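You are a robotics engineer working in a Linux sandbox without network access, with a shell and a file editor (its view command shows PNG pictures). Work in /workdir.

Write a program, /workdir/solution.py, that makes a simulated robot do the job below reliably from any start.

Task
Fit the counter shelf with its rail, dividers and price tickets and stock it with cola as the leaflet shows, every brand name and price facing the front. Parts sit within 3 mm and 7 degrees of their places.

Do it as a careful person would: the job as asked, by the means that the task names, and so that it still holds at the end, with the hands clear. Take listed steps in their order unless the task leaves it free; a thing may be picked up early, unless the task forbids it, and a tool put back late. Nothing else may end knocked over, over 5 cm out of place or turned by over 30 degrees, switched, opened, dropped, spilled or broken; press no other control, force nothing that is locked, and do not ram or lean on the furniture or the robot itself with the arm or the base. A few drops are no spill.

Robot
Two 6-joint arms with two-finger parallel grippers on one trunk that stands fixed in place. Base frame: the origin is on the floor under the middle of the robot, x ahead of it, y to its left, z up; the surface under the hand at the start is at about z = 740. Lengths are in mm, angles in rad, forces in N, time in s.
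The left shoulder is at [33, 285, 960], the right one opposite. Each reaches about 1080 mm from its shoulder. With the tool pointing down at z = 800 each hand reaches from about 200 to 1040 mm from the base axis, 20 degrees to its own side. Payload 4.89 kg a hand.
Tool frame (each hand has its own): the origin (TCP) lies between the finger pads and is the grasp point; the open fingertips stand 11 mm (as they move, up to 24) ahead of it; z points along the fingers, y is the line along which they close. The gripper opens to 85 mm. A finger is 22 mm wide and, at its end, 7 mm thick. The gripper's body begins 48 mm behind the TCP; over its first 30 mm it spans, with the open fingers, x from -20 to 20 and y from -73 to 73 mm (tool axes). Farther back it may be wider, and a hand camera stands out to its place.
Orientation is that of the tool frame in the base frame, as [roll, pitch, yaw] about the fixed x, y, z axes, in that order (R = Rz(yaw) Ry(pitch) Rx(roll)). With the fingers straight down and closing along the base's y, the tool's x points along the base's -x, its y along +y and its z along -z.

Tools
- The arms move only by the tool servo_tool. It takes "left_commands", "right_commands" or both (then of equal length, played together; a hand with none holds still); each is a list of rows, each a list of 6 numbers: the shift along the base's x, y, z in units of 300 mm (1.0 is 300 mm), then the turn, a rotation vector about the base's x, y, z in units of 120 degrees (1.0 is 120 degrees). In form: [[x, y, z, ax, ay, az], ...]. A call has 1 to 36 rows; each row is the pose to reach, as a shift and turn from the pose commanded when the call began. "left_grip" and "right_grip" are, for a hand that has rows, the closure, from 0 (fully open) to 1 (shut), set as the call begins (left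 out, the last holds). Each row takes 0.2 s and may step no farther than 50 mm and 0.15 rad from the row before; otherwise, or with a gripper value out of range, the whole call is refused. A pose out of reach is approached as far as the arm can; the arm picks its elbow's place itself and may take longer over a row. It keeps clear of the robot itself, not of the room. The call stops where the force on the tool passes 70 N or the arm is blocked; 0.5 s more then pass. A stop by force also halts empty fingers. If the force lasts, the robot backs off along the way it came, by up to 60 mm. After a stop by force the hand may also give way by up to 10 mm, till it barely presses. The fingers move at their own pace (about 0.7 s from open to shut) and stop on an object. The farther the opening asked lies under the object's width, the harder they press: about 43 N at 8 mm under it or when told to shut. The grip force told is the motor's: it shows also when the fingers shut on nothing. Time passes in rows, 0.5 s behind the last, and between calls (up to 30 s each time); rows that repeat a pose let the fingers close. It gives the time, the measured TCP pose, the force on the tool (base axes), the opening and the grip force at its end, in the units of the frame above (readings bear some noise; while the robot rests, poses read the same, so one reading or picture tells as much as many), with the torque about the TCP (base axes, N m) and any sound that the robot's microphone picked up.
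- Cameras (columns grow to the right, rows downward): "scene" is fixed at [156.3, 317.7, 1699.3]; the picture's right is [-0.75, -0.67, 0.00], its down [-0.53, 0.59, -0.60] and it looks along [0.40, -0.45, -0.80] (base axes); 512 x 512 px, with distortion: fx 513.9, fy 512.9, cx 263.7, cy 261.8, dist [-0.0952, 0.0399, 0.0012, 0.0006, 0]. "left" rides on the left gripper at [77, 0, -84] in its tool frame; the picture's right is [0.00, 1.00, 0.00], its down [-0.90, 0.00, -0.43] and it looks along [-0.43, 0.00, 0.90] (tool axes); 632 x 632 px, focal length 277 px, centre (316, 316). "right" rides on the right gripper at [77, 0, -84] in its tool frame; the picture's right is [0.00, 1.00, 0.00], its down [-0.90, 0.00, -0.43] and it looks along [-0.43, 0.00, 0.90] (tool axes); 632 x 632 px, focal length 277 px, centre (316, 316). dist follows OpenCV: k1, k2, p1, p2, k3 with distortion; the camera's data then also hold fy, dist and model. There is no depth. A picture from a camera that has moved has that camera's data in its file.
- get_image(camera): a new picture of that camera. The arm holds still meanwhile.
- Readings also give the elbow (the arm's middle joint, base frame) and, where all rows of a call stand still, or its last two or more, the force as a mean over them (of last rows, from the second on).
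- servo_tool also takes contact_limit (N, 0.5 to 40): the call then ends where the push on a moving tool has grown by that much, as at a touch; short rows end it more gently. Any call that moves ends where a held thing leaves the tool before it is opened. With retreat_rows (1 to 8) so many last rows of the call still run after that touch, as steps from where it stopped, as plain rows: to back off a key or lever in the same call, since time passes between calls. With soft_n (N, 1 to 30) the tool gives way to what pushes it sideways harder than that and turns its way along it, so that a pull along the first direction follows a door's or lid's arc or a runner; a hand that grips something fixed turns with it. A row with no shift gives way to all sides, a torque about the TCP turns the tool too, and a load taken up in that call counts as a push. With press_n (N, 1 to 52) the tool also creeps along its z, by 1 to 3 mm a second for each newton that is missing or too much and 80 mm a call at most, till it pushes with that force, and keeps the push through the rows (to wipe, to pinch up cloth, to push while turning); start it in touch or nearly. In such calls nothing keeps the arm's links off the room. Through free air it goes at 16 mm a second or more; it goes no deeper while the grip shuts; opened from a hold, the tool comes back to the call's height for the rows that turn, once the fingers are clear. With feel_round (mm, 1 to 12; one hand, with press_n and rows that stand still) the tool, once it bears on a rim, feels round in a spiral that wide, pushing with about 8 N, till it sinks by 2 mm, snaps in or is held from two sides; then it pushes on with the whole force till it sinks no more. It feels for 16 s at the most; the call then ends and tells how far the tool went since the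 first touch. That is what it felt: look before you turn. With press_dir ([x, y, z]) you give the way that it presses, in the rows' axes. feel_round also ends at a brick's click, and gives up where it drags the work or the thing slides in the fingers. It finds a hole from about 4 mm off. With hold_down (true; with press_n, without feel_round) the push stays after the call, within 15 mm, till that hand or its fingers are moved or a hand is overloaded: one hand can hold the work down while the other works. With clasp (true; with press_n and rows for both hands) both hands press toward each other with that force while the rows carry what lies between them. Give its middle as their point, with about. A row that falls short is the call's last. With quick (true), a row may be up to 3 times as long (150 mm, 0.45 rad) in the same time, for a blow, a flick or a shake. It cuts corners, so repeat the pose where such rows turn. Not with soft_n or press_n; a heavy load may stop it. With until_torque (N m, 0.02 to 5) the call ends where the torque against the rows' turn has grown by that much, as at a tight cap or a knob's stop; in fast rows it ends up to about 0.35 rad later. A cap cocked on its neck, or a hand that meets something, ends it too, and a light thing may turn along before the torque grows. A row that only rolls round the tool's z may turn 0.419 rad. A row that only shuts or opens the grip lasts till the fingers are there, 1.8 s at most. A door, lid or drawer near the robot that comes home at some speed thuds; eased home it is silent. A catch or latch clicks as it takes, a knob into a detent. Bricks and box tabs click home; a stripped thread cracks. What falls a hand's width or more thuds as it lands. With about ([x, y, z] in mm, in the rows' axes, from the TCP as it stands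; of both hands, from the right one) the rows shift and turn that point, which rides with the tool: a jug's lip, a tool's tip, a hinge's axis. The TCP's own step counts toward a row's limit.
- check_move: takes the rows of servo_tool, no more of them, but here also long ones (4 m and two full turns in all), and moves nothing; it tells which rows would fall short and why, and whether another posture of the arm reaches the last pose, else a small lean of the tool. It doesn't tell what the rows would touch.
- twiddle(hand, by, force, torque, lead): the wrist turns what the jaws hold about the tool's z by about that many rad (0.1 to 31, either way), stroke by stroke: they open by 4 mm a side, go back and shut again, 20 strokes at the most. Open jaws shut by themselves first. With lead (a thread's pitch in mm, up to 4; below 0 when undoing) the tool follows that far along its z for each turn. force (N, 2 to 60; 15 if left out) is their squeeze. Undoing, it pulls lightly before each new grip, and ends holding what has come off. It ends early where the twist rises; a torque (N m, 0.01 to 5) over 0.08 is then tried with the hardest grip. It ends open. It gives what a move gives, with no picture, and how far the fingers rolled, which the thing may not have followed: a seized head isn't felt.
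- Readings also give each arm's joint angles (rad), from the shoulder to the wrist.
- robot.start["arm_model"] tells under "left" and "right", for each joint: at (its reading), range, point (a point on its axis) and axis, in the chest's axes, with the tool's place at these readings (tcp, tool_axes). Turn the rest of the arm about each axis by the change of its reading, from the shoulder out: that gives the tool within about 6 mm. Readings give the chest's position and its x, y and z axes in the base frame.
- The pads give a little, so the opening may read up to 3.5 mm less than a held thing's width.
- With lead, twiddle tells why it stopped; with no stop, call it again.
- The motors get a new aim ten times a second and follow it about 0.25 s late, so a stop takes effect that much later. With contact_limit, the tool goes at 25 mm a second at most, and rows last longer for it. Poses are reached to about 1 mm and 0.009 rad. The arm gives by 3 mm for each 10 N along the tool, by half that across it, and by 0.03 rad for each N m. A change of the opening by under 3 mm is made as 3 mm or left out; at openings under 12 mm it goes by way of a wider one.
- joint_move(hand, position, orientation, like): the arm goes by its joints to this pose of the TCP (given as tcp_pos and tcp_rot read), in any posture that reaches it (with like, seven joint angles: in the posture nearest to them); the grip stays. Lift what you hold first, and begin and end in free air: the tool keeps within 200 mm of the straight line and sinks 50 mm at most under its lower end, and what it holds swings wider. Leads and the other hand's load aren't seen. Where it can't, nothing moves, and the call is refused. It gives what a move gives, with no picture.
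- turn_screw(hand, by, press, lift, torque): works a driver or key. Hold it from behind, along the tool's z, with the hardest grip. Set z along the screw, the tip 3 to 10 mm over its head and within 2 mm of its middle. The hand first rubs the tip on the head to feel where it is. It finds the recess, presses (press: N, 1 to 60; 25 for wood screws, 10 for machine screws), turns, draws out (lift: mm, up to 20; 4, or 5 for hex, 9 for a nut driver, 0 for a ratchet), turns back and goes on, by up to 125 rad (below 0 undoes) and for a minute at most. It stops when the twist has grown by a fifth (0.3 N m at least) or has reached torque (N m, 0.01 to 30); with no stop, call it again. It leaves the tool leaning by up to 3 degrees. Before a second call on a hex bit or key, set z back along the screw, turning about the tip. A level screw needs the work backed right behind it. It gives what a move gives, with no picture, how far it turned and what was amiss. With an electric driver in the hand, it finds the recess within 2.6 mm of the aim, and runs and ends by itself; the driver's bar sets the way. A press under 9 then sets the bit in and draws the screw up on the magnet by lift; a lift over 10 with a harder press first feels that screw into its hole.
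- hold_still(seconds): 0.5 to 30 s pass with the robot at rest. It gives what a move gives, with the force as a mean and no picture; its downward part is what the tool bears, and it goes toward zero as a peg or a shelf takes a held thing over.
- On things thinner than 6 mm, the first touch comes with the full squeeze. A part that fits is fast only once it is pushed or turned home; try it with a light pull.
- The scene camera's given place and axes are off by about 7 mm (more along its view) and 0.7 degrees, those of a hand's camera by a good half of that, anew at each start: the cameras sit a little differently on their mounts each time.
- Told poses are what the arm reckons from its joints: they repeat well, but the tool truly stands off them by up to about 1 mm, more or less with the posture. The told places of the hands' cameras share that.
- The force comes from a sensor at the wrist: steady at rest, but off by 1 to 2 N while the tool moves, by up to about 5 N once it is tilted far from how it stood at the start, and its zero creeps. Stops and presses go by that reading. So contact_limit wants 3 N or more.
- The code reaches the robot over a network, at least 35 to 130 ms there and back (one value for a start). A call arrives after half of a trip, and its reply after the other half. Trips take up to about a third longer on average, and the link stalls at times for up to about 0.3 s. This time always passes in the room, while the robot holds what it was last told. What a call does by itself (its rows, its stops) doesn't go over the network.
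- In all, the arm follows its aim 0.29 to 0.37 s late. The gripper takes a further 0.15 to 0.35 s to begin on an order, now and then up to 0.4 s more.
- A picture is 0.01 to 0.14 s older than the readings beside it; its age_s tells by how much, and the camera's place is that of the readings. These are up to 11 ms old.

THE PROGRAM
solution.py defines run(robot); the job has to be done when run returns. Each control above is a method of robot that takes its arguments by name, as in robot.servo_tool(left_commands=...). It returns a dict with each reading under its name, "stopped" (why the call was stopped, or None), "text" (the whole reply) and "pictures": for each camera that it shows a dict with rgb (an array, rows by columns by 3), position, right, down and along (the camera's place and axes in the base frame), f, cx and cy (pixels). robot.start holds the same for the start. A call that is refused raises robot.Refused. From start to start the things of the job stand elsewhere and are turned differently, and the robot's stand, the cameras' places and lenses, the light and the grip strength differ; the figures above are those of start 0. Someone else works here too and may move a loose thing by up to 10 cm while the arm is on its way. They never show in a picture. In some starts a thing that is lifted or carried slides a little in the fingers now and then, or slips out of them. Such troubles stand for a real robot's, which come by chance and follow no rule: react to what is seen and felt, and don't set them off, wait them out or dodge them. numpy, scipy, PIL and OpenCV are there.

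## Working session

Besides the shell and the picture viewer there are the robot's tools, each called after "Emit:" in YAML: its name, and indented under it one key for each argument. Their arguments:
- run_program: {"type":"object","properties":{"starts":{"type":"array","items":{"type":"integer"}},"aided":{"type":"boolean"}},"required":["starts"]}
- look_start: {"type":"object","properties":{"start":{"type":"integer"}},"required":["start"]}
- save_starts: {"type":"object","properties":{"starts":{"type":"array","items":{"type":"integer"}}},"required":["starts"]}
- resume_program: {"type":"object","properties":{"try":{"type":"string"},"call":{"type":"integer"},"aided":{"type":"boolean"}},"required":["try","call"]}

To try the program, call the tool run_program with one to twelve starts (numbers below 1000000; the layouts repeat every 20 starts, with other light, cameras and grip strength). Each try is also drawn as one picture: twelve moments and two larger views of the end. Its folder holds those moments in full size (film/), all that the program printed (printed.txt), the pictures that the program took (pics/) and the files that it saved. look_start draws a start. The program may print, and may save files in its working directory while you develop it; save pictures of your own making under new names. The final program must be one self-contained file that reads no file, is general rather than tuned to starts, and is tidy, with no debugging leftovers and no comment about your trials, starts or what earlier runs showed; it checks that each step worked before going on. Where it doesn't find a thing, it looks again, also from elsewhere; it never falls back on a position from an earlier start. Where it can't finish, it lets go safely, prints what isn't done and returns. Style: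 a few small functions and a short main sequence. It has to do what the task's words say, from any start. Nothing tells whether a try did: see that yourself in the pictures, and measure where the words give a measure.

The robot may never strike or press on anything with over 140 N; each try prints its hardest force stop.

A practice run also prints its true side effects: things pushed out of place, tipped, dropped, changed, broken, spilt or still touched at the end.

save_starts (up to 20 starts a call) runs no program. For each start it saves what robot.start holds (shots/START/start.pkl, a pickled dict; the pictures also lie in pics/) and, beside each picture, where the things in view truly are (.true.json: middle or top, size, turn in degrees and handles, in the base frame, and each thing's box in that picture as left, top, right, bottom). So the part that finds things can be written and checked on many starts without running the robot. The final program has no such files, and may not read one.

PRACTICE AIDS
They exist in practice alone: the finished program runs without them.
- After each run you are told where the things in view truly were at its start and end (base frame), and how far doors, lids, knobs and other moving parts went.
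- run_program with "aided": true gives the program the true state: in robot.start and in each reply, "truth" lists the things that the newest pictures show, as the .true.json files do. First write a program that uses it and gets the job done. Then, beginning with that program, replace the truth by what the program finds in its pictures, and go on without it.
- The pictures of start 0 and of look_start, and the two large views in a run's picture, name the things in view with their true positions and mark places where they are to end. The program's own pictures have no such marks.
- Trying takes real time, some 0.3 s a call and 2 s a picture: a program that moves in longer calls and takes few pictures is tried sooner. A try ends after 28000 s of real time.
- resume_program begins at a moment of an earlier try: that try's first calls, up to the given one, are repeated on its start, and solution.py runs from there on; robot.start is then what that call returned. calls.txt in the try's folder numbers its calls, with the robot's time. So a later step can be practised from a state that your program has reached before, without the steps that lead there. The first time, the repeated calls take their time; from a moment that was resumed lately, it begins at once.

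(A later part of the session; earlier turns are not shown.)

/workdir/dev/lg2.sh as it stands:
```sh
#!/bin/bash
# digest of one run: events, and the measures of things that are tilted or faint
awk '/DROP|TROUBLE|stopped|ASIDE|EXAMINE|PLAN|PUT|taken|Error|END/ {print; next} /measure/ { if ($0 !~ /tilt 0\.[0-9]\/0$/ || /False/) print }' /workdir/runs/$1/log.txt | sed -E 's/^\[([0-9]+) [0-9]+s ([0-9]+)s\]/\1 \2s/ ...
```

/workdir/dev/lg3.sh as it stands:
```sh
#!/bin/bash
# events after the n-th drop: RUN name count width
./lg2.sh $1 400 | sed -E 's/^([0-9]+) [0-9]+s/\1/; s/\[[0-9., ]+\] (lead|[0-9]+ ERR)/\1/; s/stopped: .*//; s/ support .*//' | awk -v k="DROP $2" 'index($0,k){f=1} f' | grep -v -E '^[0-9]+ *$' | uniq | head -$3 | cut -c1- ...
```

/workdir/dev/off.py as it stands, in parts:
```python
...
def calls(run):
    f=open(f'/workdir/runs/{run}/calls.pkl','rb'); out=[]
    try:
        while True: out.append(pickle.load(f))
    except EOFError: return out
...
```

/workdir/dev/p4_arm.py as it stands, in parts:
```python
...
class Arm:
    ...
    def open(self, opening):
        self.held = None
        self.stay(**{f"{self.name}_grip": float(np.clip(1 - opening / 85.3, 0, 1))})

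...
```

```bash
cd /workdir/dev && ./lg3.sh 021_start40 can 60 170; echo; ./lg3.sh 021_start42 "yellow" 40 170
```

```text
228 DROP can [741.2 -407.4 860.4] r[0.1 0.1 106.6]
230 TROUBLE the can slipped out
275 measure can 0.47 [637.7 -393.2 765.8] r[25.1 86.9 17.1] lead 5 14 ERR [-11.3 1.8 -1.2] yaw -87.2 tilt 90.0/90
275 EXAMINE can
288 measure can 0.26 [644.8 -393.1 765.8] r[27.6 86 14.5] lead 1 3 ERR [-4.2 1.9 -1.2] yaw -90.6 tilt 90.0/90
288 PLAN can [644.8 -393.1 765.8] r[27.6 86 14.5] ('right', 'tilts 46 45', 53.0, '[677.6 -193.2 837 ] r[0 0 -0]')
296 taken [645.1 -393.4 765.8] r[27.1 86.2 15 ] 0.42 52.9 ERR [-3.9 0.6 -0.2] yaw -89.8 tilt 90.0/90
301 measure can 0.31 [666.3 -193.5 918 ] r[-0.1 0.1 0.1] lead 1 2 ERR [0.3 -0.5 -3 ] yaw 143.1 tilt 0.1/180
314 measure can 0.33 [677.9 -193.6 833.6] r[-1.1 -1.5 -0.1] lead 1 2 ERR [-1.1 -0.6 -3.4] yaw 143.9 tilt 1.8/180
314 TROUBLE the can is not where it was put
359 measure can 0.23 [679.3 -192.5 837 ] r[-0 0 161] lead 9 14 ERR [0.3 0.5 0 ] yaw -55.0 tilt 0.0/180
359 PLAN can [678 -193.9 833.6] r[-1.1 -1.5 -0 ] ('right', 'tilts 1 0', 53.0, '[677.6 -193.3 837 ] r[0 0 -0]')
363 TROUBLE the can has moved
408 measure can 0.24 [679.7 -192.6 837 ] r[0 0 161] lead 9 14 ERR [0.7 0.4 0 ] yaw -55.0 tilt 0.0/180
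408 PLAN can [678.1 -193.9 833.6] r[-1.1 -1.5 -0 ] ('right', 'tilts 1 0', 53.0, '[677.6 -193.2 837 ] r[0 0 -0]')
412 TROUBLE the can has moved
457 measure can 0.23 [679.3 -192.3 837 ] r[0 0 161] lead 9 14 ERR [0.3 0.7 -0 ] yaw -55.0 tilt 0.0/180
457 PLAN can [678.1 -193.9 833.6] r[-1.1 -1.5 -0 ] ('left', 'tilts 1 0', 53.0, '[677.7 -193.2 837 ] r[0 0 -0]')
462 TROUBLE the can has moved
508 measure can 0.23 [679.7 -192.9 837 ] r[0 0 160] lead 8 14 ERR [0.7 0.1 0 ] yaw -56.0 tilt 0.0/180
508 PLAN can [678 -193.9 833.6] r[-1.1 -1.5 -0 ] ('right', 'tilts 1 0', 53.0, '[677.6 -193.3 837 ] r[0 0 -0]')
512 TROUBLE the can has moved
557 measure can 0.23 [679.6 -192.5 837 ] r[0 0 161] lead 8 14 ERR [0.6 0.5 0 ] yaw -55.0 tilt 0.0/180
557 PLAN can [678 -193.8 833.6] r[-1.1 -1.5 -0 ] ('right', 'tilts 1 0', 53.0, '[677.6 -193.1 837 ] r[0 0 -0]')
565 taken [678.5 -193.4 833.6] r[-1.1 -1.5 -0 ] 0.25 52.9 ERR [-0.5 -0.4 -3.4] yaw 144.0 tilt 1.8/180
570 measure can 0.26 [666 -192.8 918.5] r[-0.1 0.1 -0.1] lead 2 2 ERR [-1 0.2 -1.5] yaw 143.9 tilt 0.2/178
581 measure can 0.21 [675.7 -191.5 837 ] r[0 0 -0] lead 2 2 ERR [-1.3 1.5 -0 ] yaw 145.0 tilt 0.0/180
581 TROUBLE the can is not where it was put
627 measure can 0.23 [677.9 -192.1 837 ] r[0 -0 160] lead 8 14 ERR [0.9 0.9 -0 ] yaw -55.0 tilt 0.0/180
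627 PLAN bottle [555.1 101.4 838 ] r[-0 -0 97.1] ('right', 'tilts 0 0', 30.0, '[677.6 -107.2 868 ] r[0 0 -0]')
634 taken [554.8 101.4 838 ] r[-0 -0 97.1] 0.51 31.3 ERR [-0.2 -0.6 -0 ] yaw -0.9 tilt 0.0/0
649 PUT bottle [0.28]
649 PLAN yellow ticket [394.8 -299.8 773 ] r[-0 -0 -1.6] ('right', 'tilts 0 0', 56.0, '[547.5 -64.4 771 ] r[0 0 0]')
656 taken [394.5 -299.7 773 ] r[-0 -0 -1.4] 0.81 56.2 ERR [-0.5 0.3 0 ] yaw -0.4 tilt 0.0/0
657 DROP yellow ticket [394 -299.5 821.8] r[-0 -0.1 -1.4]
659 TROUBLE the yellow ticket slipped out
704 measure can 0.22 [677.3 -191.7 837 ] r[0 -0 159] lead 11 14 ERR [0.3 1.3 -0 ] yaw -56.0 tilt 0.0/180
704 PLAN yellow ticket [395.2 -260.5 773 ] r[0 -0 -1.2] None
704 PLAN yellow ticket [395.2 -260.5 773 ] r[0 -0 -1.2] ('right', 'tilts 0 0', 5.0, '[434.7 -448.8 765 ] r[0 0 90]')
711 taken [394.9 -260.4 773 ] r[0 -0 -1.5] 0.74 4.7 ERR [-0.1 0.6 0 ] yaw 0.5 tilt 0.0/0
730 ASIDE yellow ticket
730 PLAN yellow ticket [435.2 -449.3 765 ] r[0 0 90] ('right', 'tilts 0 0', 56.0, '[547.6 -64.2 771 ] r[0 0 0]')
738 taken [435.3 -449.1 765 ] r[0 0 90] 0.71 56.2 ERR [0.3 -0.1 0 ] yaw -0.0 tilt 0.0/0
755 PUT yellow ticket [0.2]
755 PLAN green ticket [396.5 -205.1 773 ] r[-0 -0 -1.2] ('right', 'tilts 0 0', 56.0, '[547.9 -236.3 771 ] r[0 0 0]')
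763 taken [396.2 -204.7 773 ] r[-0 -0 -1.3] 0.75 56.2 ERR [0.2 -0.7 0 ] yaw -0.3 tilt 0.0/0
764 DROP green ticket [395.4 -204.9 874.9] r[0 0.1 -1.3]
766 TROUBLE the green ticket slipped out
811 measure can 0.23 [677.9 -192.1 837 ] r[0 -0 160] lead 9 14 ERR [0.9 0.9 -0 ] yaw -55.0 tilt 0.0/180
811 measure green ticket 0.71 [397 -199.6 773 ] r[0 0 -1.5] lead 16 14 ERR [-0 0.4 0 ] yaw -0.5 tilt 0.0/1
811 PLAN green ticket [397 -199.6 773 ] r[0 0 -1.5] ('left', 'tilts 0 0', 56.0, '[547.5 -236.1 771 ] r[0 0 0]')
819 taken [397.4 -199.9 773 ] r[0 0 -1.5] 0.81 56.2 ERR [1.4 -0.9 0 ] yaw -0.5 tilt 0.0/0
838 PUT green ticket [0.31]
884 measure can 0.22 [677.3 -191.6 837 ] r[0 0 159] lead 12 14 ERR [0.3 1.4 -0 ] yaw -56.0 tilt 0.0/180
886 END

471 DROP yellow ticket [485.3 -191.1 846 ] r[-0 0.1 5.9]
473 TROUBLE the yellow ticket slipped out
521 measure divider 0.75 [558.7 26.2 757 ] r[49.5 -52.9 -76.8] 14 ERR [-0.3 0.2 1 ] yaw -0.4 tilt 66.3/112
521 measure yellow ticket 0.26 [569 -90 768] r[0.8 -126.9 -126.9] lead 1 14 ERR [1 -3 9] yaw 127.7 tilt 90.0/101
521 measure yellow ticket 0.26 [567.3 -91.1 768 ] r[1.5 126.6 126.6] lead 1 14 ERR [-0.7 -4.1 9 ] yaw 125.7 tilt 90.0/101
521 measure yellow ticket 0.26 [564.2 -87.9 762.5] r[-27.2 -87 -27.2] lead 0 14 ERR [-3.8 -0.9 3.5] yaw -22.4 tilt 90.0/101
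521 measure yellow ticket 0.40 [567.8 -87.3 762.5] r[-41.9 82.7 41.9] lead 246 14 ERR [-0.2 -0.3 3.5] yaw 1.2 tilt 90.0/101
521 EXAMINE yellow ticket
534 measure yellow ticket 0.67 [567.7 -88 758.4] r[-38.4 99 49.4] lead 55 3 ERR [-0.3 -1 -0.6] yaw 132.4 tilt 101.4/101
534 PLAN yellow ticket [567.7 -88 758.4] r[-38.4 99 49.4] None
534 PLAN yellow ticket [567.7 -88 758.4] r[-38.4 99 49.4] ('right', 'tilts 17 0', 50.0, '[530.3 -315.5 742.5] r[73.3 66.6 -73.3]')
542 taken [567.1 -87.2 758.4] r[-38 99.1 49.1] 0.83 49.9 ERR [-0.9 -0.2 -0.6] yaw 131.9 tilt 101.4/100
551 measure yellow ticket 0.58 [517.5 -315.2 786.1] r[73.4 66.4 -73.2] lead 130 2 ERR [0.5 -0.2 0.1] yaw 72.8 tilt 89.9/89
562 measure yellow ticket 0.72 [529.6 -315.2 742.5] r[73.4 66.5 -73.4] lead 172 2 ERR [-0.4 -0.2 0.5] yaw -37.4 tilt 90.0/90
562 ASIDE yellow ticket
562 EXAMINE yellow ticket
580 measure yellow ticket 0.75 [529.3 -315.5 742.5] r[73.6 66.4 -73.6] lead 88 3 ERR [-0.7 -0.5 0.5] yaw -37.6 tilt 90.0/90
580 PLAN yellow ticket [529.3 -315.5 742.5] r[73.6 66.4 -73.6] None
580 PLAN yellow ticket [529.3 -315.5 742.5] r[73.6 66.4 -73.6] ('right', 'tilts 0 0', 56.0, '[500.3 -315.5 742.5] r[4.6 89.9 -4.6]')
589 taken [529.5 -315.6 742.5] r[73.5 66.5 -73.5] 0.74 53.3 ERR [48.5 -20.6 0.5] yaw -38.5 tilt 90.0/90
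590 TROUBLE the yellow ticket slipped out
635 measure divider 0.74 [558.8 26.4 756.6] r[49.6 -52.9 -76.8] 14 ERR [-0.2 0.4 0.6] yaw -0.4 tilt 66.3/112
635 measure yellow ticket 0.68 [480 -294.8 742.5] r[72.9 66.9 -72.9] lead 285 14 ERR [-1 0.2 0.5] yaw -59.7 tilt 90.0/90
635 EXAMINE yellow ticket
649 measure yellow ticket 0.70 [480.1 -295.6 742.5] r[72.8 67 -72.8] lead 86 3 ERR [-0.9 -0.6 0.5] yaw -75.9 tilt 90.0/90
649 PLAN yellow ticket [480.1 -295.6 742.5] r[72.8 67 -72.8] None
649 PLAN yellow ticket [480.1 -295.6 742.5] r[72.8 67 -72.8] ('right', 'tilts 0 0', 56.0, '[500.3 -315.5 742.5] r[113.3 25.4 -113.3]')
657 taken [480.5 -293.1 742.5] r[73 66.8 -73 ] 0.66 55.9 ERR [-0.5 1.9 -0.5] yaw -76.1 tilt 90.0/90
663 measure yellow ticket 0.34 [487.9 -316.3 784 ] r[113.2 25.1 -113.7] lead 66 2 ERR [0.9 0.7 -2 ] yaw 0.0 tilt 89.8/90
674 measure yellow ticket 0.58 [498.5 -316.2 742.5] r[113.3 25.3 -113.3] lead 145 2 ERR [-0.5 -0.2 0.5] yaw -75.9 tilt 90.0/90
674 ASIDE yellow ticket
674 EXAMINE yellow ticket
690 measure yellow ticket 0.71 [498.6 -316.6 742.5] r[113.5 25.1 -113.5] lead 111 3 ERR [-0.4 -0.6 0.5] yaw -77.1 tilt 90.0/90
690 PLAN yellow ticket [498.6 -316.6 742.5] r[113.5 25.1 -113.5] ('left', 'tilts 45 45', 56.0, '[596.9 -14.4 771 ] r[0 0 0]')
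693 TROUBLE there is no way to the yellow ticket
737 measure divider 0.75 [558.7 26.2 756.7] r[49.6 -52.8 -76.9] 14 ERR [-0.3 0.2 0.7] yaw -0.4 tilt 66.2/112
737 measure yellow ticket 0.65 [498.3 -315.7 742.5] r[113.4 25.2 -113.4] lead 269 14 ERR [-0.7 0.3 0.5] yaw -76.7 tilt 90.0/90
737 EXAMINE yellow ticket
751 measure yellow ticket 0.70 [498.5 -316.6 742.5] r[113.4 25.2 -113.4] lead 109 3 ERR [-0.5 -0.6 0.5] yaw -80.9 tilt 90.0/90
751 PLAN yellow ticket [498.5 -316.6 742.5] r[113.4 25.2 -113.4] ('left', 'tilts 45 45', 56.0, '[596.8 -14.4 771 ] r[0 0 0]')
```

```bash
cd /workdir/dev && cat ev.py off.py lg2.sh t28.py t24.py | head -120; ls ../runs/021_start40 ../runs/021_start40/film
```

```text
exec(open("/workdir/dev/replay.py").read().split("if __name__")[0])
RUNS=['012_start1','013_start4','014_start0','014_start3','014_start5','014_start7']
def mounts(run,c):
    l=[l for l in open(f'/workdir/runs/{run}/log.txt') if 'SURVEYED' in l][0]
    for a,m in zip(c.arms,re.findall(r"'\[(.*?)\] r\[(.*?)\]'",l)): a.mount=frame(*[list(map(float,x.split())) for x in m])
def scenes(run,step=1,most=200):
    """(view, things from the truth)"""
    C,c=state(run,None); mounts(run,c); k=0
    for i,(name,kw,rep) in enumerate(C):
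        if name!='get_image':
            for a in c.arms: a.note(rep); a.aim=a.pose
            continue
        a=c.arms[kw['camera']=='right']; k+=1
        if a.balance is not None and k%step: continue
        if k>most: return
        _P.n=i; v=View(rep['pictures'][a.name],a,a.parts()[:1]+c.other(a).parts()); W=[]
        for t in rep.get('truth',[]):
            kk=kind(t)
            if kk=='counter': W.append(Thing(SHELF,tpose(t))); W[-1].name=kk
            elif kk in KD and t['tilt']<2: W.append(Thing(KD[kk].shape,tpose(t),KD[kk])); W[-1].name=kk
            elif kk=='slotted': W.append(Thing(RACK,frame([*t['centre'][:2],740],UP*(t['yaw']+90)))); W[-1].name=kk
        yield v,W
import sys,glob,pickle,time,os,re
sys.path.insert(0,'/workdir/dev')
for _f in sorted(glob.glob('/workdir/dev/p[1-5]_*.py')): exec(compile(open(_f).read(),_f,'exec'))
KD=dict(rail=RAIL,divider=DIVIDER,yellow=YELLOW_TICKET,green=GREEN_TICKET,can=COLA_CAN,bottle=COLA_BOTTLE)
def kind(t):
    for k in ('counter','rail','divider','yellow','green','can','bottle','leaflet','slotted'):
        if k in t['name']: return k
def tpose(t):
    k=kind(t); return frame(np.array(t['centre'])-(50*UP if k=='counter' else 0),UP*(t['yaw']+(0 if k=='divider' else 90)))
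def layouts():
    out={}
    for l in open('/workdir/all.txt'):
        if l.startswith('---'): cur=out.setdefault(int(l.split()[1]),[]); continue
        m=re.match(r'\s+(.*?) (\[.*?\]) (\[.*?\]) (\S+)',l); cur.append(dict(name=m[1],centre=eval(m[2]),yaw=float(m[4])))
    return out
def show(p): return '%s r%s'%(origin(p).round(1),turn_of(p).round(1))
def draw(v,items,others=(),z=1.):
    im=cv2.resize(v.raw,None,fx=z,fy=z,interpolation=cv2.INTER_CUBIC)
    for shape,pose in items:
        pts,px,out=trace(shape,pose,v,[o for o in others if o.pose is not pose],2,np.eye(4)); p0=v.project(apply(pose,pts))
        for p,q in zip(p0,px): cv2.circle(im,tuple(((p+.5)*z*8-4).astype(int)),int(5*min(z,2)),(0,255,0) if length(p-q)<1 else (255,0,0),-1,cv2.LINE_AA,3)
    return im
def crop(v,th,W,size=380):
    px=v.project(apply(th.pose,th.shape.skin)); lo,hi=px.min(0),px.max(0); r=(hi-lo).max()/2+8; c=(lo+hi)/2; z=min(8,size/2/r)
    im=draw(v,[(th.shape,th.pose)],W,z); return cv2.getRectSubPix(im,(size,size),tuple(map(float,c*z)))[::-1,::-1,::-1]
def mont(ims,n,f='/workdir/pics/a.png'):
    ims=list(ims)
    while len(ims)%n: ims.append(ims[0]*0)
    cv2.imwrite(f,np.vstack([np.hstack(ims[i:i+n]) for i in range(0,len(ims),n)]))
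class Dummy:
    def __init__(s,n): s.start=pickle.load(open(f'/workdir/shots/{n}/start.pkl','rb'))
def world(n):
    c=Counter(Dummy(n))
    for a in c.arms: a.pose=a.aim=a.rest
    for t in layouts()[n]:
        k=kind(t)
        if k=='counter': c.shelf=Thing(SHELF,tpose(t))
        elif k in KD: c.things.append(Thing(KD[k].shape,tpose(t),KD[k])); c.things[-1].front_known=True
        elif k=='leaflet': c.leaflet=Thing(LEAFLET,tpose(t)@frame((-97,0,-133)))
    rail=[t.pose for t in c.things if t.kind is RAIL][0]
    c.rack=Thing(RACK,rail@frame((-36,0,-30))); c.field=np.percentile([origin(t.pose)[:2] for t in c.things],[0,100],axis=0)
    c.area=origin(c.shelf.pose)[:2]+[[-267,-700],[490,700]]
    return c
np.set_printoptions(suppress=True,linewidth=200)
def calls(run):
    f=open(f'/workdir/runs/{run}/calls.pkl','rb'); out=[]
    try:
        while True: out.append(pickle.load(f))
    except EOFError: return out
def pics(run,ns,ncol,sc=.6,f='/workdir/pics/a.png'):
    C=calls(run); ims=[]
    for n in ns:
        im=list(C[n][2]['pictures'].values())[0]['rgb'][::-1,::-1,::-1]
        im=cv2.resize(im,None,fx=sc,fy=sc,interpolation=cv2.INTER_AREA if sc<1 else cv2.INTER_CUBIC); cv2.putText(im,'%d %s'%(n,C[n][1].get('camera','')),(5,15),0,.5,(0,0,255),2); ims.append(im)
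    mont(ims,ncol,f)
#!/bin/bash
# digest of one run: events, and the measures of things that are tilted or faint
awk '/DROP|TROUBLE|stopped|ASIDE|EXAMINE|PLAN|PUT|taken|Error|END/ {print; next} /measure/ { if ($0 !~ /tilt 0\.[0-9]\/0$/ || /False/) print }' /workdir/runs/$1/log.txt | sed -E 's/^\[([0-9]+) [0-9]+s ([0-9]+)s\]/\1 \2s/; s/\[ +/[/g; s/ +/ /g; s/\. / /g; s/\.\]/]/g' | cut -c1-${2:-170}
exec(open("/workdir/dev/off.py").read())
ims=[]
for run,lo,hi in eval(sys.argv[1]):
    C=calls(run)
    for n in [i for i in range(lo,hi+1) if C[i][0]=='get_image']:
        im=list(C[n][2]['pictures'].values())[0]['rgb'][::-1,::-1,::-1][110:560,90:540].copy(); cv2.putText(im,'%s %d %s'%(run[4:],n,C[n][1].get('camera','')),(5,15),0,.5,(0,0,255),2); ims.append(im)
    del C
mont(ims,int(sys.argv[2]))
exec(open("/workdir/dev/replay.py").read().split("if __name__")[0])
run=sys.argv[1]; C,c=state(run,None)
for i in range(int(sys.argv[2]),min(len(C),int(sys.argv[3])+1)):
    name,kw,rep=C[i]
    if name=='get_image': print(i,name,kw); continue
    for a in c.arms:
        if a.name+'_commands' in kw:
            r=np.array(kw[a.name+'_commands'][-1]); a.note(rep)
            print(i,a.name,len(kw[a.name+'_commands']),(r[:3]*300).round(1),(r[3:]*120).round(1),{k:round(v,2) for k,v in kw.items() if 'comm' not in k},'->',show(a.pose@inv(DOWN)),a.opening,a.force,np.round(rep[a.name+'_joint angles'],2) if len(sys.argv)>4 else '',(rep['stopped'] or '')[:60])
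if len(sys.argv)>4: print(rep['text'][:900])
../runs/021_start40:
calls.pkl
calls.txt
film
film.png
log.txt
pics
printed.txt
solution.py

../runs/021_start40/film:
00_0s.png
01_43s.png
02_123s.png
03_177s.png
04_286s.png
05_470s.png
06_680s.png
07_1040s.png
08_1218s.png
09_1428s.png
10_1760s.png
11_1952s.png
```

```bash
cd /workdir/dev && python t28.py "[('021_start40',276,314)]" 4
```

```text
(no output)
```

View /workdir/pics/a.png

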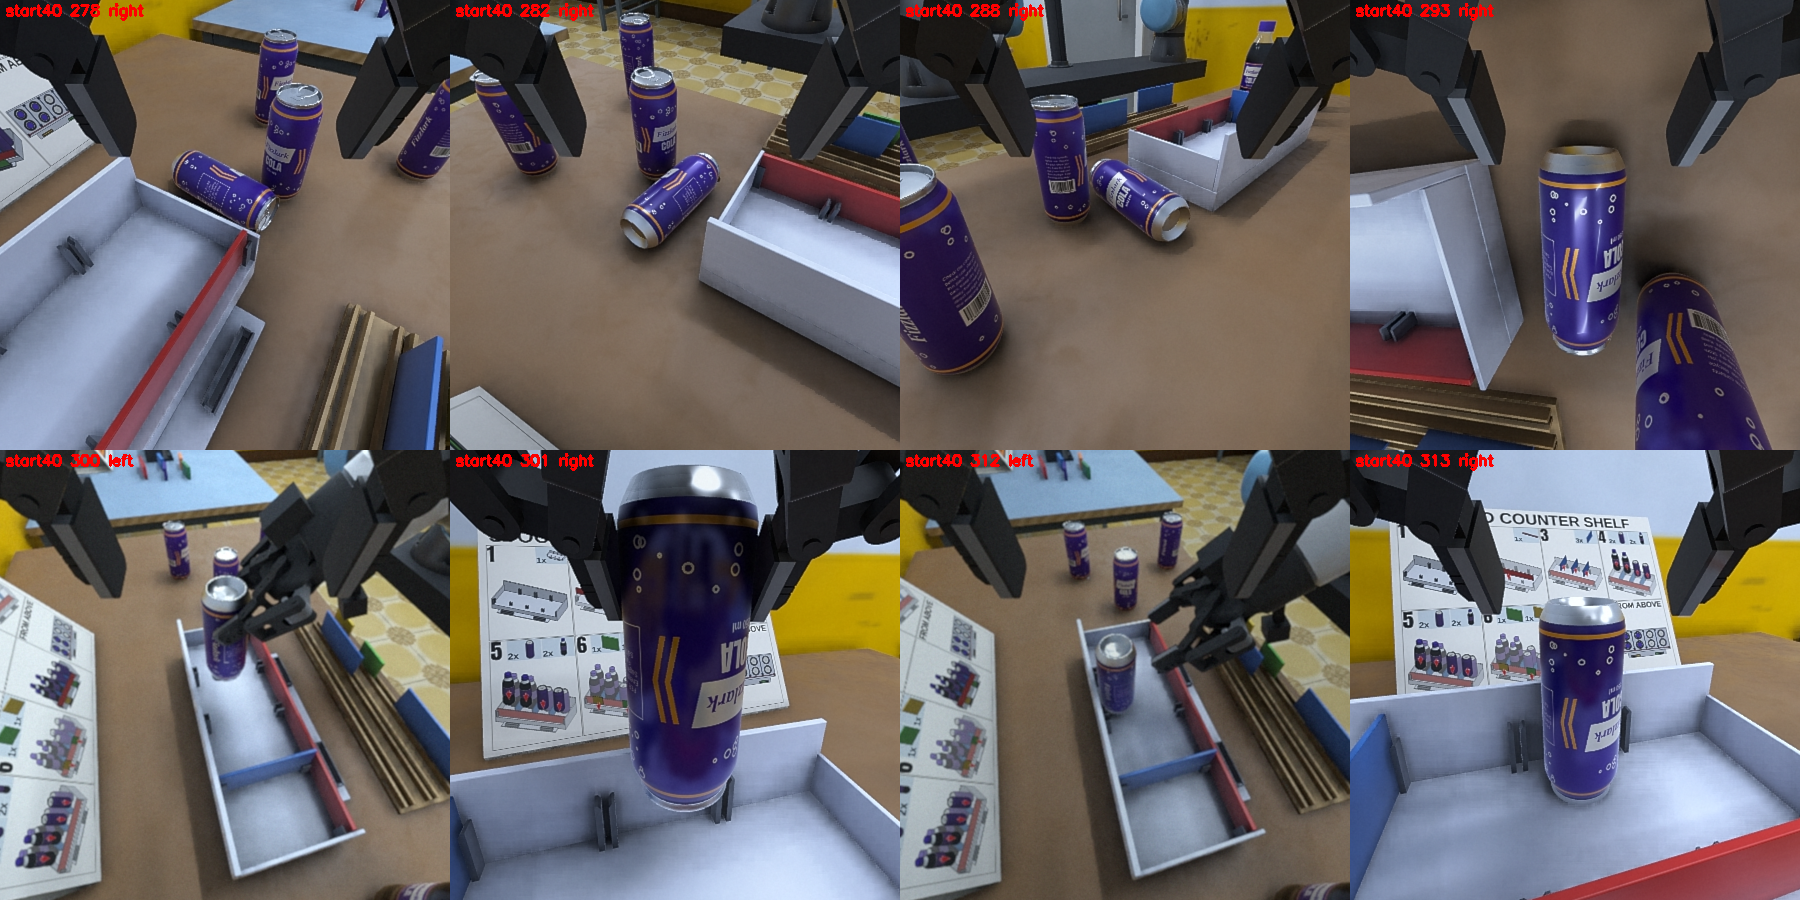

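```bash
cd /workdir/dev && cat replay.py | head -60; ./lg3.sh 021_start39 can 45 170
```

```text
exec(open("/workdir/dev/off.py").read())
exec(open('/workdir/dev/tail.py').read()); _LOGFILE='/dev/stdout'
def _log(*a): print('[%d %.0fs]'%(_P.n if _P else 0,time.time()-_T0),*a,flush=True)
class Refused(Exception): pass
def state(run,ns):
    """A counter with the views of the given calls."""
    global _P
    C=calls(run); r=type('R',(),dict(start=C[0][2],Refused=Refused))(); _P=_Proxy(r,False); c=Counter(_P); return C,c
def views_of(C,c,ns):
    out=[]
    for i,(name,kw,rep) in enumerate(C[:max(ns)+1]):
        if name=='get_image':
            if i in ns:
                a=c.arms[kw['camera']=='right']; _P.n=i; out.append(View(rep['pictures'][a.name],a,a.parts()[:1]+c.other(a).parts()))
                for t in rep.get('truth',[]):
                    _P.truth=[u for u in _P.truth if not(u['name']==t['name'] and length(np.subtract(u['centre'],t['centre']))<10)]+[t]
        else:
            for a in c.arms: a.note(rep); a.aim=a.pose
    return out
def offline_survey(run,n=None):
    global tour
    C,c=state(run,None); ns=[i for i,x in enumerate(C) if x[0]=='get_image']
    if n is None:
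        hs=[C[i][1]['camera'] for i in ns]; ch=[k for k in range(1,len(hs)) if hs[k]!=hs[k-1]]+[len(hs)]*4; n=(ch[1],min(ch[3],ch[2]+4))
    V=views_of(C,c,ns[:n[1]]); parts=[V[:n[0]],V[n[0]:]]
    tour=lambda *a: parts.pop(0)
    survey(c); return C,c,V
if __name__=='__main__':
    for r in sys.argv[1:]: offline_survey(r)
228 DROP can [474 -162.4 941.4] r[-0 0 13.4]
230 TROUBLE the can slipped out
278 measure can False [406.4 -264.2 807 ] r[-0 -0 -12.4] 14 ERR [66.4 66.8 41 ] yaw -62.4 tilt 0.0/90
278 measure can False [532.5 -301.8 807 ] r[0 0 -38.8] 14 ERR [-26.5 32.2 0 ] yaw 143.2 tilt 0.0/0
278 measure can False [526.4 -280.1 807 ] r[0 0 87] 14 ERR [-11.6 -35.1 41 ] yaw -166.0 tilt 0.0/90
278 measure can False [337.4 -332.6 807 ] r[-0 -0 -139.6] 14 ERR [-2.6 -1.6 41 ] yaw 170.4 tilt 0.0/90
278 measure can 0.58 [340.3 -331.1 765.8] r[68.2 -58.8 1.9] lead 2 14 ERR [0.3 -0.1 -0.2] yaw -89.5 tilt 90.0/90
278 measure can 0.63 [538.7 -245.2 765.8] r[44.4 114.4 -122.3] lead 54 14 ERR [0.7 -0.2 -0.2] yaw -89.4 tilt 90.0/90
278 EXAMINE can
292 measure can 0.55 [539.8 -244.6 765.7] r[45.3 114.4 -122.7] lead 17 3 ERR [1.8 0.4 -0.3] yaw -90.2 tilt 90.0/90
292 PLAN can [539.8 -244.6 765.7] r[45.3 114.4 -122.7] None
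292 EXAMINE can
308 measure can 0.46 [340.9 -330.2 765.8] r[67.2 -59.9 3.5] lead 4 3 ERR [0.9 0.8 -0.2] yaw -89.5 tilt 90.0/90
308 PLAN can [340.9 -330.2 765.8] r[67.2 -59.9 3.5] ('left', 'tilts 32 59', 53.0, '[628.1 7.2 837 ] r[0 0 -0]')
312 TROUBLE there is no way to the can
356 measure can 0.58 [340.2 -331 765.7] r[67.5 -59.5 2.5] lead 2 14 ERR [0.2 -0 -0.3] yaw -89.8 tilt 90.0/90
356 measure can 0.66 [538.7 -245.2 765.7] r[44.5 114.4 -122.3] lead 54 14 ERR [0.7 -0.2 -0.3] yaw -89.6 tilt 90.0/90
356 EXAMINE can
369 measure can 0.58 [539.2 -244.5 765.7] r[44 115.2 -123 ] lead 22 3 ERR [1.2 0.5 -0.3] yaw -89.8 tilt 90.0/90
369 PLAN can [539.2 -244.5 765.7] r[44 115.2 -123 ] None
369 EXAMINE can
385 measure can 0.48 [341.8 -331.3 765.8] r[65.3 -62 5.4] lead 0 3 ERR [1.8 -0.3 -0.2] yaw -90.1 tilt 90.0/90
385 PLAN can [341.8 -331.3 765.8] r[65.3 -62 5.4] ('left', 'tilts 30 59', 53.0, '[628.3 7.2 837 ] r[0 0 -0]')
389 TROUBLE there is no way to the can
433 measure can 0.61 [340.2 -331 765.7] r[68.1 -58.9 1.8] lead 2 14 ERR [0.2 -0 -0.3] yaw -89.7 tilt 90.0/90
433 measure can 0.66 [538.8 -245.3 765.8] r[44.6 114.4 -122.4] lead 55 14 ERR [0.8 -0.3 -0.2] yaw -89.6 tilt 90.0/90
433 EXAMINE can
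446 measure can 0.58 [540.1 -244.5 765.7] r[45.1 114.4 -122.6] lead 29 3 ERR [2.1 0.5 -0.3] yaw -90.1 tilt 90.0/90
446 PLAN can [540.1 -244.5 765.7] r[45.1 114.4 -122.6] None
446 EXAMINE can
461 measure can 0.54 [341.7 -331.3 765.8] r[-47 78.4 29.7] lead 1 3 ERR [1.7 -0.3 -0.2] yaw -90.1 tilt 90.0/90
461 PLAN can [341.7 -331.3 765.8] r[-47 78.4 29.7] ('right', 'tilts 46 45', 53.0, '[628.2 7.2 837 ] r[0 0 -0]')
470 taken [338.9 -334.1 765.8] r[-47.3 78.2 30 ] 0.42 52.8 ERR [-1.1 -3.1 -0.2] yaw -89.7 tilt 90.0/90
476 measure can 0.30 [620 9.3 917.8] r[-82.4 150.5 -6.5] lead 23 2 ERR [2 1.3 -3.2] yaw 179.8 tilt 170.7/171
477 PUT can STILL HELD []
477 PLAN can [620 9.3 917.8] r[-82.4 150.5 -6.5] None
477 PLAN can [620 9.3 917.8] r[-82.4 150.5 -6.5] ('right', 'tilts 43 55', 53.0, '[744.4 -375 765.8] r[80.8 80.8 110.4]')
486 measure can 0.62 [728.4 -376 810.3] r[80.4 81.1 109.9] lead 43 2 ERR [0.4 -0 1.3] yaw -89.2 tilt 90.1/90
497 measure can 0.59 [745.6 -375 765.8] r[81 80.3 110.1] lead 28 2 ERR [0.6 0 -1.2] yaw -89.5 tilt 90.0/90
497 ASIDE can
497 EXAMINE can
514 measure can 0.52 [539.5 -244.5 765.7] r[44.1 115.2 -123.1] lead 31 3 ERR [1.5 0.5 -0.3] yaw -89.9 tilt 90.0/90
514 PLAN can [539.5 -244.5 765.7] r[44.1 115.2 -123.1] None
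514 EXAMINE can
528 measure can 0.50 [745.8 -374.2 765.8] r[81 80.4 110.1] lead 27 3 ERR [0.8 0.8 -1.2] yaw -89.5 tilt 90.0/90
```

```bash
cd /workdir/dev && ./lg3.sh 021_start44 "green" 30 170; echo; ./lg3.sh 021_start53 "green" 40 170; echo;  ./lg3.sh 021_start47 "rail" 22 170
```

```text
610 DROP green ticket [501.5 16.4 875.5] r[-0 0.1 1.3]
612 TROUBLE the green ticket slipped out
657 measure divider 0.58 [533.7 -29.9 778 ] r[-0 0 -88.7] 14 ERR [-3.3 1.1 0 ] yaw 0.3 tilt 0.0/5
657 measure green ticket 0.65 [499.8 69.8 774 ] r[-90 -1.3 1.3] lead 8 14 ERR [-1.2 0.8 -2 ] yaw -89.3 tilt 90.0/90
657 EXAMINE green ticket
673 measure green ticket 0.75 [500.9 69.8 776 ] r[-90 -1.1 1.1] lead 20 3 ERR [-0.1 0.8 0 ] yaw -89.7 tilt 90.0/90
673 PLAN green ticket [500.9 69.8 776 ] r[-90 -1.1 1.1] None
673 PLAN DRAG False [500.9 69.8 776 ] r[-90 -1.1 1.1]
673 EXAMINE green ticket
689 measure green ticket 0.75 [500.9 69.7 776 ] r[-90 -1 1] lead 15 3 ERR [-0.1 0.7 0 ] yaw -89.7 tilt 90.0/90
689 PLAN green ticket [500.9 69.7 776 ] r[-90 -1 1] None
689 PLAN DRAG False [500.9 69.7 776 ] r[-90 -1 1]
689 TROUBLE no green ticket is where it can be gripped
733 measure divider 0.49 [533.5 -29.8 778 ] r[-0 0 -88.7] 14 ERR [-3.5 1.2 0 ] yaw 0.3 tilt 0.0/5
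733 measure green ticket 0.69 [499.8 69.7 774 ] r[-90 -1.5 1.5] lead 13 14 ERR [-1.2 0.7 -2 ] yaw -89.1 tilt 90.0/90
733 EXAMINE green ticket
749 measure green ticket 0.75 [500.9 70 776 ] r[-90 -0.9 0.9] lead 24 3 ERR [-0.1 1 0 ] yaw -89.9 tilt 90.0/90
749 PLAN green ticket [500.9 70 776 ] r[-90 -0.9 0.9] None
749 PLAN DRAG False [500.9 70 776 ] r[-90 -0.9 0.9]
749 EXAMINE green ticket
765 measure green ticket 0.72 [500.7 69.6 776 ] r[-90 -0.9 0.9] lead 24 3 ERR [-0.3 0.6 0 ] yaw -89.9 tilt 90.0/90
765 PLAN green ticket [500.7 69.6 776 ] r[-90 -0.9 0.9] None
765 PLAN DRAG False [500.7 69.6 776 ] r[-90 -0.9 0.9]
765 TROUBLE no green ticket is where it can be gripped
809 measure divider 0.57 [533.5 -30.1 778 ] r[-0 0 -88.8] 14 ERR [-3.5 0.9 0 ] yaw 0.2 tilt 0.0/5
809 measure green ticket 0.72 [499.7 69.7 774 ] r[-90 -1.5 1.5] lead 8 14 ERR [-1.3 0.7 -2 ] yaw -89.1 tilt 90.0/90
809 EXAMINE green ticket
825 measure green ticket 0.68 [501 69.5 776 ] r[-90 -0.8 0.8] lead 25 3 ERR [-0 0.5 0 ] yaw -90.0 tilt 90.0/90
825 PLAN green ticket [501 69.5 776 ] r[-90 -0.8 0.8] None
825 PLAN DRAG False [501 69.5 776 ] r[-90 -0.8 0.8]

564 DROP green ticket [389.6 -55.7 901.1] r[-0 0 -2.4]
566 TROUBLE the green ticket slipped out
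611 measure green ticket 0.45 [474.4 -83.5 750.5] r[-1.2 -90 -1.2] lead 0 14 ERR [2.4 -0.5 -1.5] yaw -135.4 tilt 90.0/114
611 EXAMINE green ticket
624 measure green ticket 0.68 [472.8 -82.2 752.6] r[-4.9 -112.7 2.2] lead 0 3 ERR [0.8 0.8 0.6] yaw 168.4 tilt 112.8/114
624 PLAN green ticket [472.8 -82.2 752.6] r[-4.9 -112.7 2.2] None
624 PLAN green ticket [472.8 -82.2 752.6] r[-4.9 -112.7 2.2] ('right', 'tilts 23 0', 56.0, '[517.6 -283.4 742.5] r[-1.3 -90 -1.3]')
632 TROUBLE the fingers missed the green ticket
677 measure green ticket 0.49 [474 -86.4 750.5] r[-1.3 -90 -1.3] lead 0 14 ERR [2 -0.4 -1.5] yaw 30.0 tilt 90.0/113
677 EXAMINE green ticket
690 measure green ticket 0.71 [470.6 -87.5 755.5] r[-6.7 -111.3 2 ] lead 0 3 ERR [-1.4 -1.5 3.5] yaw 165.7 tilt 111.5/113
690 PLAN green ticket [470.6 -87.5 755.5] r[-6.7 -111.3 2 ] None
690 PLAN green ticket [470.6 -87.5 755.5] r[-6.7 -111.3 2 ] ('right', 'tilts 22 0', 56.0, '[547.6 -313.4 742.5] r[-2.3 -90 -2.3]')
698 taken [469.6 -85.3 755.5] r[-7.2 -111.3 1.7] 0.52 52.9 ERR [-1.4 2.7 3.5] yaw 164.3 tilt 111.5/113
699 TROUBLE the green ticket slipped out
744 measure green ticket 0.49 [473.1 -89.1 750.5] r[-1.5 -90 -1.5] lead 0 14 ERR [2.1 -0.1 -1.5] yaw -19.2 tilt 90.0/113
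744 EXAMINE green ticket
757 measure green ticket 0.51 [472.2 -89.6 753.2] r[0.2 -102.8 -0.9] lead 0 3 ERR [1.2 -0.6 1.2] yaw -176.2 tilt 102.8/113
757 PLAN green ticket [472.2 -89.6 753.2] r[0.2 -102.8 -0.9] None
757 PLAN green ticket [472.2 -89.6 753.2] r[0.2 -102.8 -0.9] ('right', 'tilts 12 0', 56.0, '[547.6 -253.4 742.5] r[127.1 -0.5 127.1]')
765 taken [475 -88.9 753.2] r[0.1 -102.8 -1 ] 0.69 56.2 ERR [4 1.1 1.2] yaw -176.3 tilt 102.8/113
774 measure green ticket 0.72 [539 -253.2 785.3] r[139.2 -0.2 113.5] lead 0 2 ERR [1 -0.2 0.3] yaw -179.2 tilt 101.6/100
776 ASIDE green ticket
776 PLAN green ticket [539 -253.2 785.3] r[139.2 -0.2 113.5] None
776 TROUBLE no green ticket is where it can be gripped
798 PLAN green ticket [539 -253.2 785.3] r[139.2 -0.2 113.5] None
798 TROUBLE no green ticket is where it can be gripped
820 PLAN green ticket [539 -253.2 785.3] r[139.2 -0.2 113.5] None
820 TROUBLE no green ticket is where it can be gripped
842 PLAN green ticket [539 -253.2 785.3] r[139.2 -0.2 113.5] None
851 END

52 DROP rail [450.8 -45.8 873.1] r[-0.1 -0 3.6]
54 TROUBLE the rail slipped out
99 measure rail 0.80 [455.3 -50.2 752.8] r[-153.4 -6.2 -89.9] 14 ERR [-0.7 -0.2 -0.2] yaw -0.1 tilt 119.2/62
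99 EXAMINE rail
111 measure rail 0.88 [455.8 -50.4 752.5] r[-153 -6 -90.4] 3 ERR [-0.2 -0.4 -0.5] yaw -0.4 tilt 118.9/62
111 PLAN rail [455.8 -50.4 752.5] r[-153 -6 -90.4] None
111 PLAN DRAG False [455.8 -50.4 752.5] r[-153 -6 -90.4]
111 EXAMINE rail
124 measure rail 0.88 [455.7 -50.4 752.7] r[-152.8 -6.1 -90.7] 3 ERR [-0.3 -0.4 -0.3] yaw -0.4 tilt 118.6/62
124 PLAN rail [455.7 -50.4 752.7] r[-152.8 -6.1 -90.7] None
124 PLAN DRAG False [455.7 -50.4 752.7] r[-152.8 -6.1 -90.7]
124 TROUBLE no rail is where it can be gripped
167 measure rail 0.42 [454.1 -50.7 750.5] r[124.9 5 -124.9] 14 ERR [-1.9 -0.7 -2.5] yaw 10.4 tilt 90.0/62
167 EXAMINE rail
181 measure rail 0.66 [455 -50.6 750.5] r[124.9 5 -124.9] 3 ERR [-1 -0.6 -2.5] yaw 9.1 tilt 90.0/62
181 PLAN rail [455 -50.6 750.5] r[124.9 5 -124.9] None
181 PLAN DRAG False [455 -50.6 750.5] r[124.9 5 -124.9]
181 EXAMINE rail
197 measure rail 0.64 [454.8 -50.6 750.5] r[125 5 -125] 3 ERR [-1.2 -0.6 -2.5] yaw 1.6 tilt 90.0/62
197 PLAN rail [454.8 -50.6 750.5] r[125 5 -125] None
197 PLAN DRAG False [454.8 -50.6 750.5] r[125 5 -125]
197 TROUBLE no rail is where it can be gripped
```

```bash
cd /workdir/dev && cat > t47.py <<'EOF'
exec(open("/workdir/dev/off.py").read())
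run,lo,hi,k=sys.argv[1],int(sys.argv[2]),int(sys.argv[3]),sys.argv[4]
C=calls(run)
for i in range(lo,hi+1):
    n,kw,rep=C[i]
    h=[x for x in('left','right') if x+'_commands' in kw]
    print(i,n,h and (rep[h[0]+'_tcp_pos'],rep[h[0]+'_grip_width'],rep[h[0]+'_contact_force'],rep['clock']),[(t['centre'],t['tilt']) for t in rep.get('truth',[]) if k in t['name']])
EOF
python t47.py 021_start42 583 591 yellow; python t47.py 021_start40 654 664 yellow; cat ../runs/021_start42/printed.txt | head -30
```

```text
583 servo_tool ([543.4, -370.1, 1019.8], 66.5, [-0.8, -0.3, 0.1], 1365.4) [([530.0, -315.0, 742.0], 90)]
584 servo_tool ([528.6, -316.0, 1019.9], 66.5, [-0.5, -0.5, -0.8], 1368.9) [([530.0, -315.0, 742.0], 90)]
585 servo_tool ([528.4, -316.3, 830.6], 66.5, [-1.1, -1.0, -0.5], 1371.0) [([530.0, -315.0, 742.0], 90)]
586 get_image [] [([530.0, -315.0, 742.0], 90)]
587 servo_tool ([529.1, -316.3, 805.8], 66.5, [-0.3, -0.4, 0.0], 1372.0) [([530.0, -315.0, 742.0], 90)]
588 servo_tool ([529.0, -316.2, 761.5], 66.5, [-0.9, -0.5, 3.3], 1375.9) [([475.0, -294.0, 742.0], 90)]
589 servo_tool ([528.8, -316.3, 764.5], 53.3, [-3.4, 0.4, 9.5], 1377.8) [([481.0, -295.0, 742.0], 90)]
590 servo_tool ([529.0, -316.1, 807.5], 52.3, [-1.2, -0.4, -0.7], 1379.1) [([481.0, -295.0, 742.0], 90)]
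591 servo_tool ([469.4, 450.4, 1130.4], 85.2, [0.0, -0.7, -0.3], 1380.4) [([481.0, -295.0, 742.0], 90)]
654 servo_tool ([394.3, -300.4, 837.1], 74.5, [-0.7, 0.1, 0.8], 1465.7) [([395.0, -300.0, 773.0], 0)]
655 servo_tool ([394.4, -300.0, 792.3], 74.5, [-0.7, -0.9, -0.1], 1469.5) [([395.0, -300.0, 773.0], 0)]
656 servo_tool ([394.3, -300.1, 792.4], 56.2, [-0.6, -0.6, 0.3], 1471.4) [([395.0, -300.0, 773.0], 0)]
657 servo_tool ([393.8, -299.9, 841.2], 56.2, [0.5, -0.9, -0.2], 1474.0) [([394.0, -300.0, 822.0], 0)]
658 servo_tool ([394.8, -300.0, 890.3], 72.0, [-0.6, -0.7, -0.5], 1475.2) [([395.0, -261.0, 773.0], 0)]
659 servo_tool ([394.5, -299.9, 890.4], 53.3, [-0.6, -1.1, 0.2], 1476.9) [([395.0, -261.0, 773.0], 0)]
660 servo_tool ([470.2, 450.7, 1129.6], 85.3, [0.8, -0.8, -0.1], 1478.2) [([395.0, -261.0, 773.0], 0)]
661 servo_tool ([394.5, -299.9, 890.4], 73.1, [-0.4, -1.2, 0.2], 1479.8) [([395.0, -261.0, 773.0], 0)]
662 servo_tool ([394.0, -300.0, 919.9], 73.1, [-0.8, -0.6, -0.2], 1481.7) [([395.0, -261.0, 773.0], 0)]
663 servo_tool ([393.9, -299.9, 1020.1], 73.1, [-0.7, -0.4, -0.4], 1483.2) [([395.0, -261.0, 773.0], 0)]
664 servo_tool ([470.0, -450.2, 1130.0], 73.1, [-0.5, -0.9, 0.5], 1485.3) [([395.0, -261.0, 773.0], 0)]
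Looking again: the rail slipped out.
Looking again: the divider slipped out.
Looking again: the can slipped out.
Looking again: the bottle slipped out.
Looking again: the yellow ticket slipped out.
Looking again: the yellow ticket slipped out.
Looking again: there is no way to the yellow ticket.
Looking again: there is no way to the yellow ticket.
Looking again: there is no way to the yellow ticket.
Not done: divider at (20.4, 0), divider at (20.4, -86), can at (50.5, -129), bottle at (50.5, 129), can at (-9.5, -43), can at (-9.5, -129), bottle at (-9.5, 43), bottle at (-9.5, 129), yellow ticket at (-79.5, 86)
```

```bash
cd /workdir/dev && cat t36.py; ls /tmp/*.pkl; grep -h "measure can" ../runs/020_*/log.txt | grep -o -E "lead [0-9]+ [0-9]+" | awk '{k=$3>3?"survey":"close"; a[k]=a[k]" "$2} END{for(k in a) print k,a[k]}' | while read k r; do echo $k $(echo $r | tr ' ' '\n' | sort -n | head -40); done
```

```text
exec(open("/workdir/dev/t35.py").read().split("if __name__")[0]); _log=lambda *a:None
res={}; t0=time.time()
for it in D[int(sys.argv[1])::2]:
    s=setup(it)
    if not s or it['run']=='014_start5': continue
    c,arm,th,V,true=s; ts=[t for t in it['truth'] if 'counter' in t['name']]
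    se=origin(fit(SHELF,c.shelf.pose,V,c.things,0.3*RESTING)[0])-ts[0]['centre'] if ts else np.zeros(3); se[2]=0
    p0=th.pose; sc=measure(c,th,V); e=origin(th.pose)-true['centre']-se
    res.setdefault(it['name'].split()[-1],[]).append(e)
    S=[x[1] for x in _last['scores']]
    if length(e[:2])>1.9 or abs(e[2])>2.2 or length(origin(p0)-true['centre'])>8 or abs(tilt_of(th.pose@FLIPS).min()-true['tilt']%180)>1.3: print(it['run'],it['n'],it['name'],(origin(p0)-true['centre']).round(1),e.round(1),'%.2f'%sc,S[:4],max(S[4:]),'%.1f'%tilt_of(th.pose),true['tilt'])
for name,e in res.items(): e=np.array(e); print('%-9s n%d mean'%(name,len(e)),e.mean(0).round(2),'sd',e.std(0).round(2),'worst',np.sort(length(e[:,:2]))[-3:].round(1))
print(time.time()-t0)
/tmp/G.pkl
/tmp/gaps.pkl
/tmp/inhand.pkl
/tmp/inhand18.pkl
/tmp/inhand20.pkl
/tmp/tints.pkl
survey 0 0 0 0 0 0 0 0 0 0 0 0 1 1 1 1 1 1 1 1 2 3 4 5 6 7 7 7 8 8 8 8 8 8 8 9 10 10 10 10
close 6 6 6 7 7 8 8 9 9 9 9 9 9 9 10 10 10 10 10 10 11 11 11 11 11 11 11 11 11 12 12 12 12 12 13 13 13 13 13 13
```

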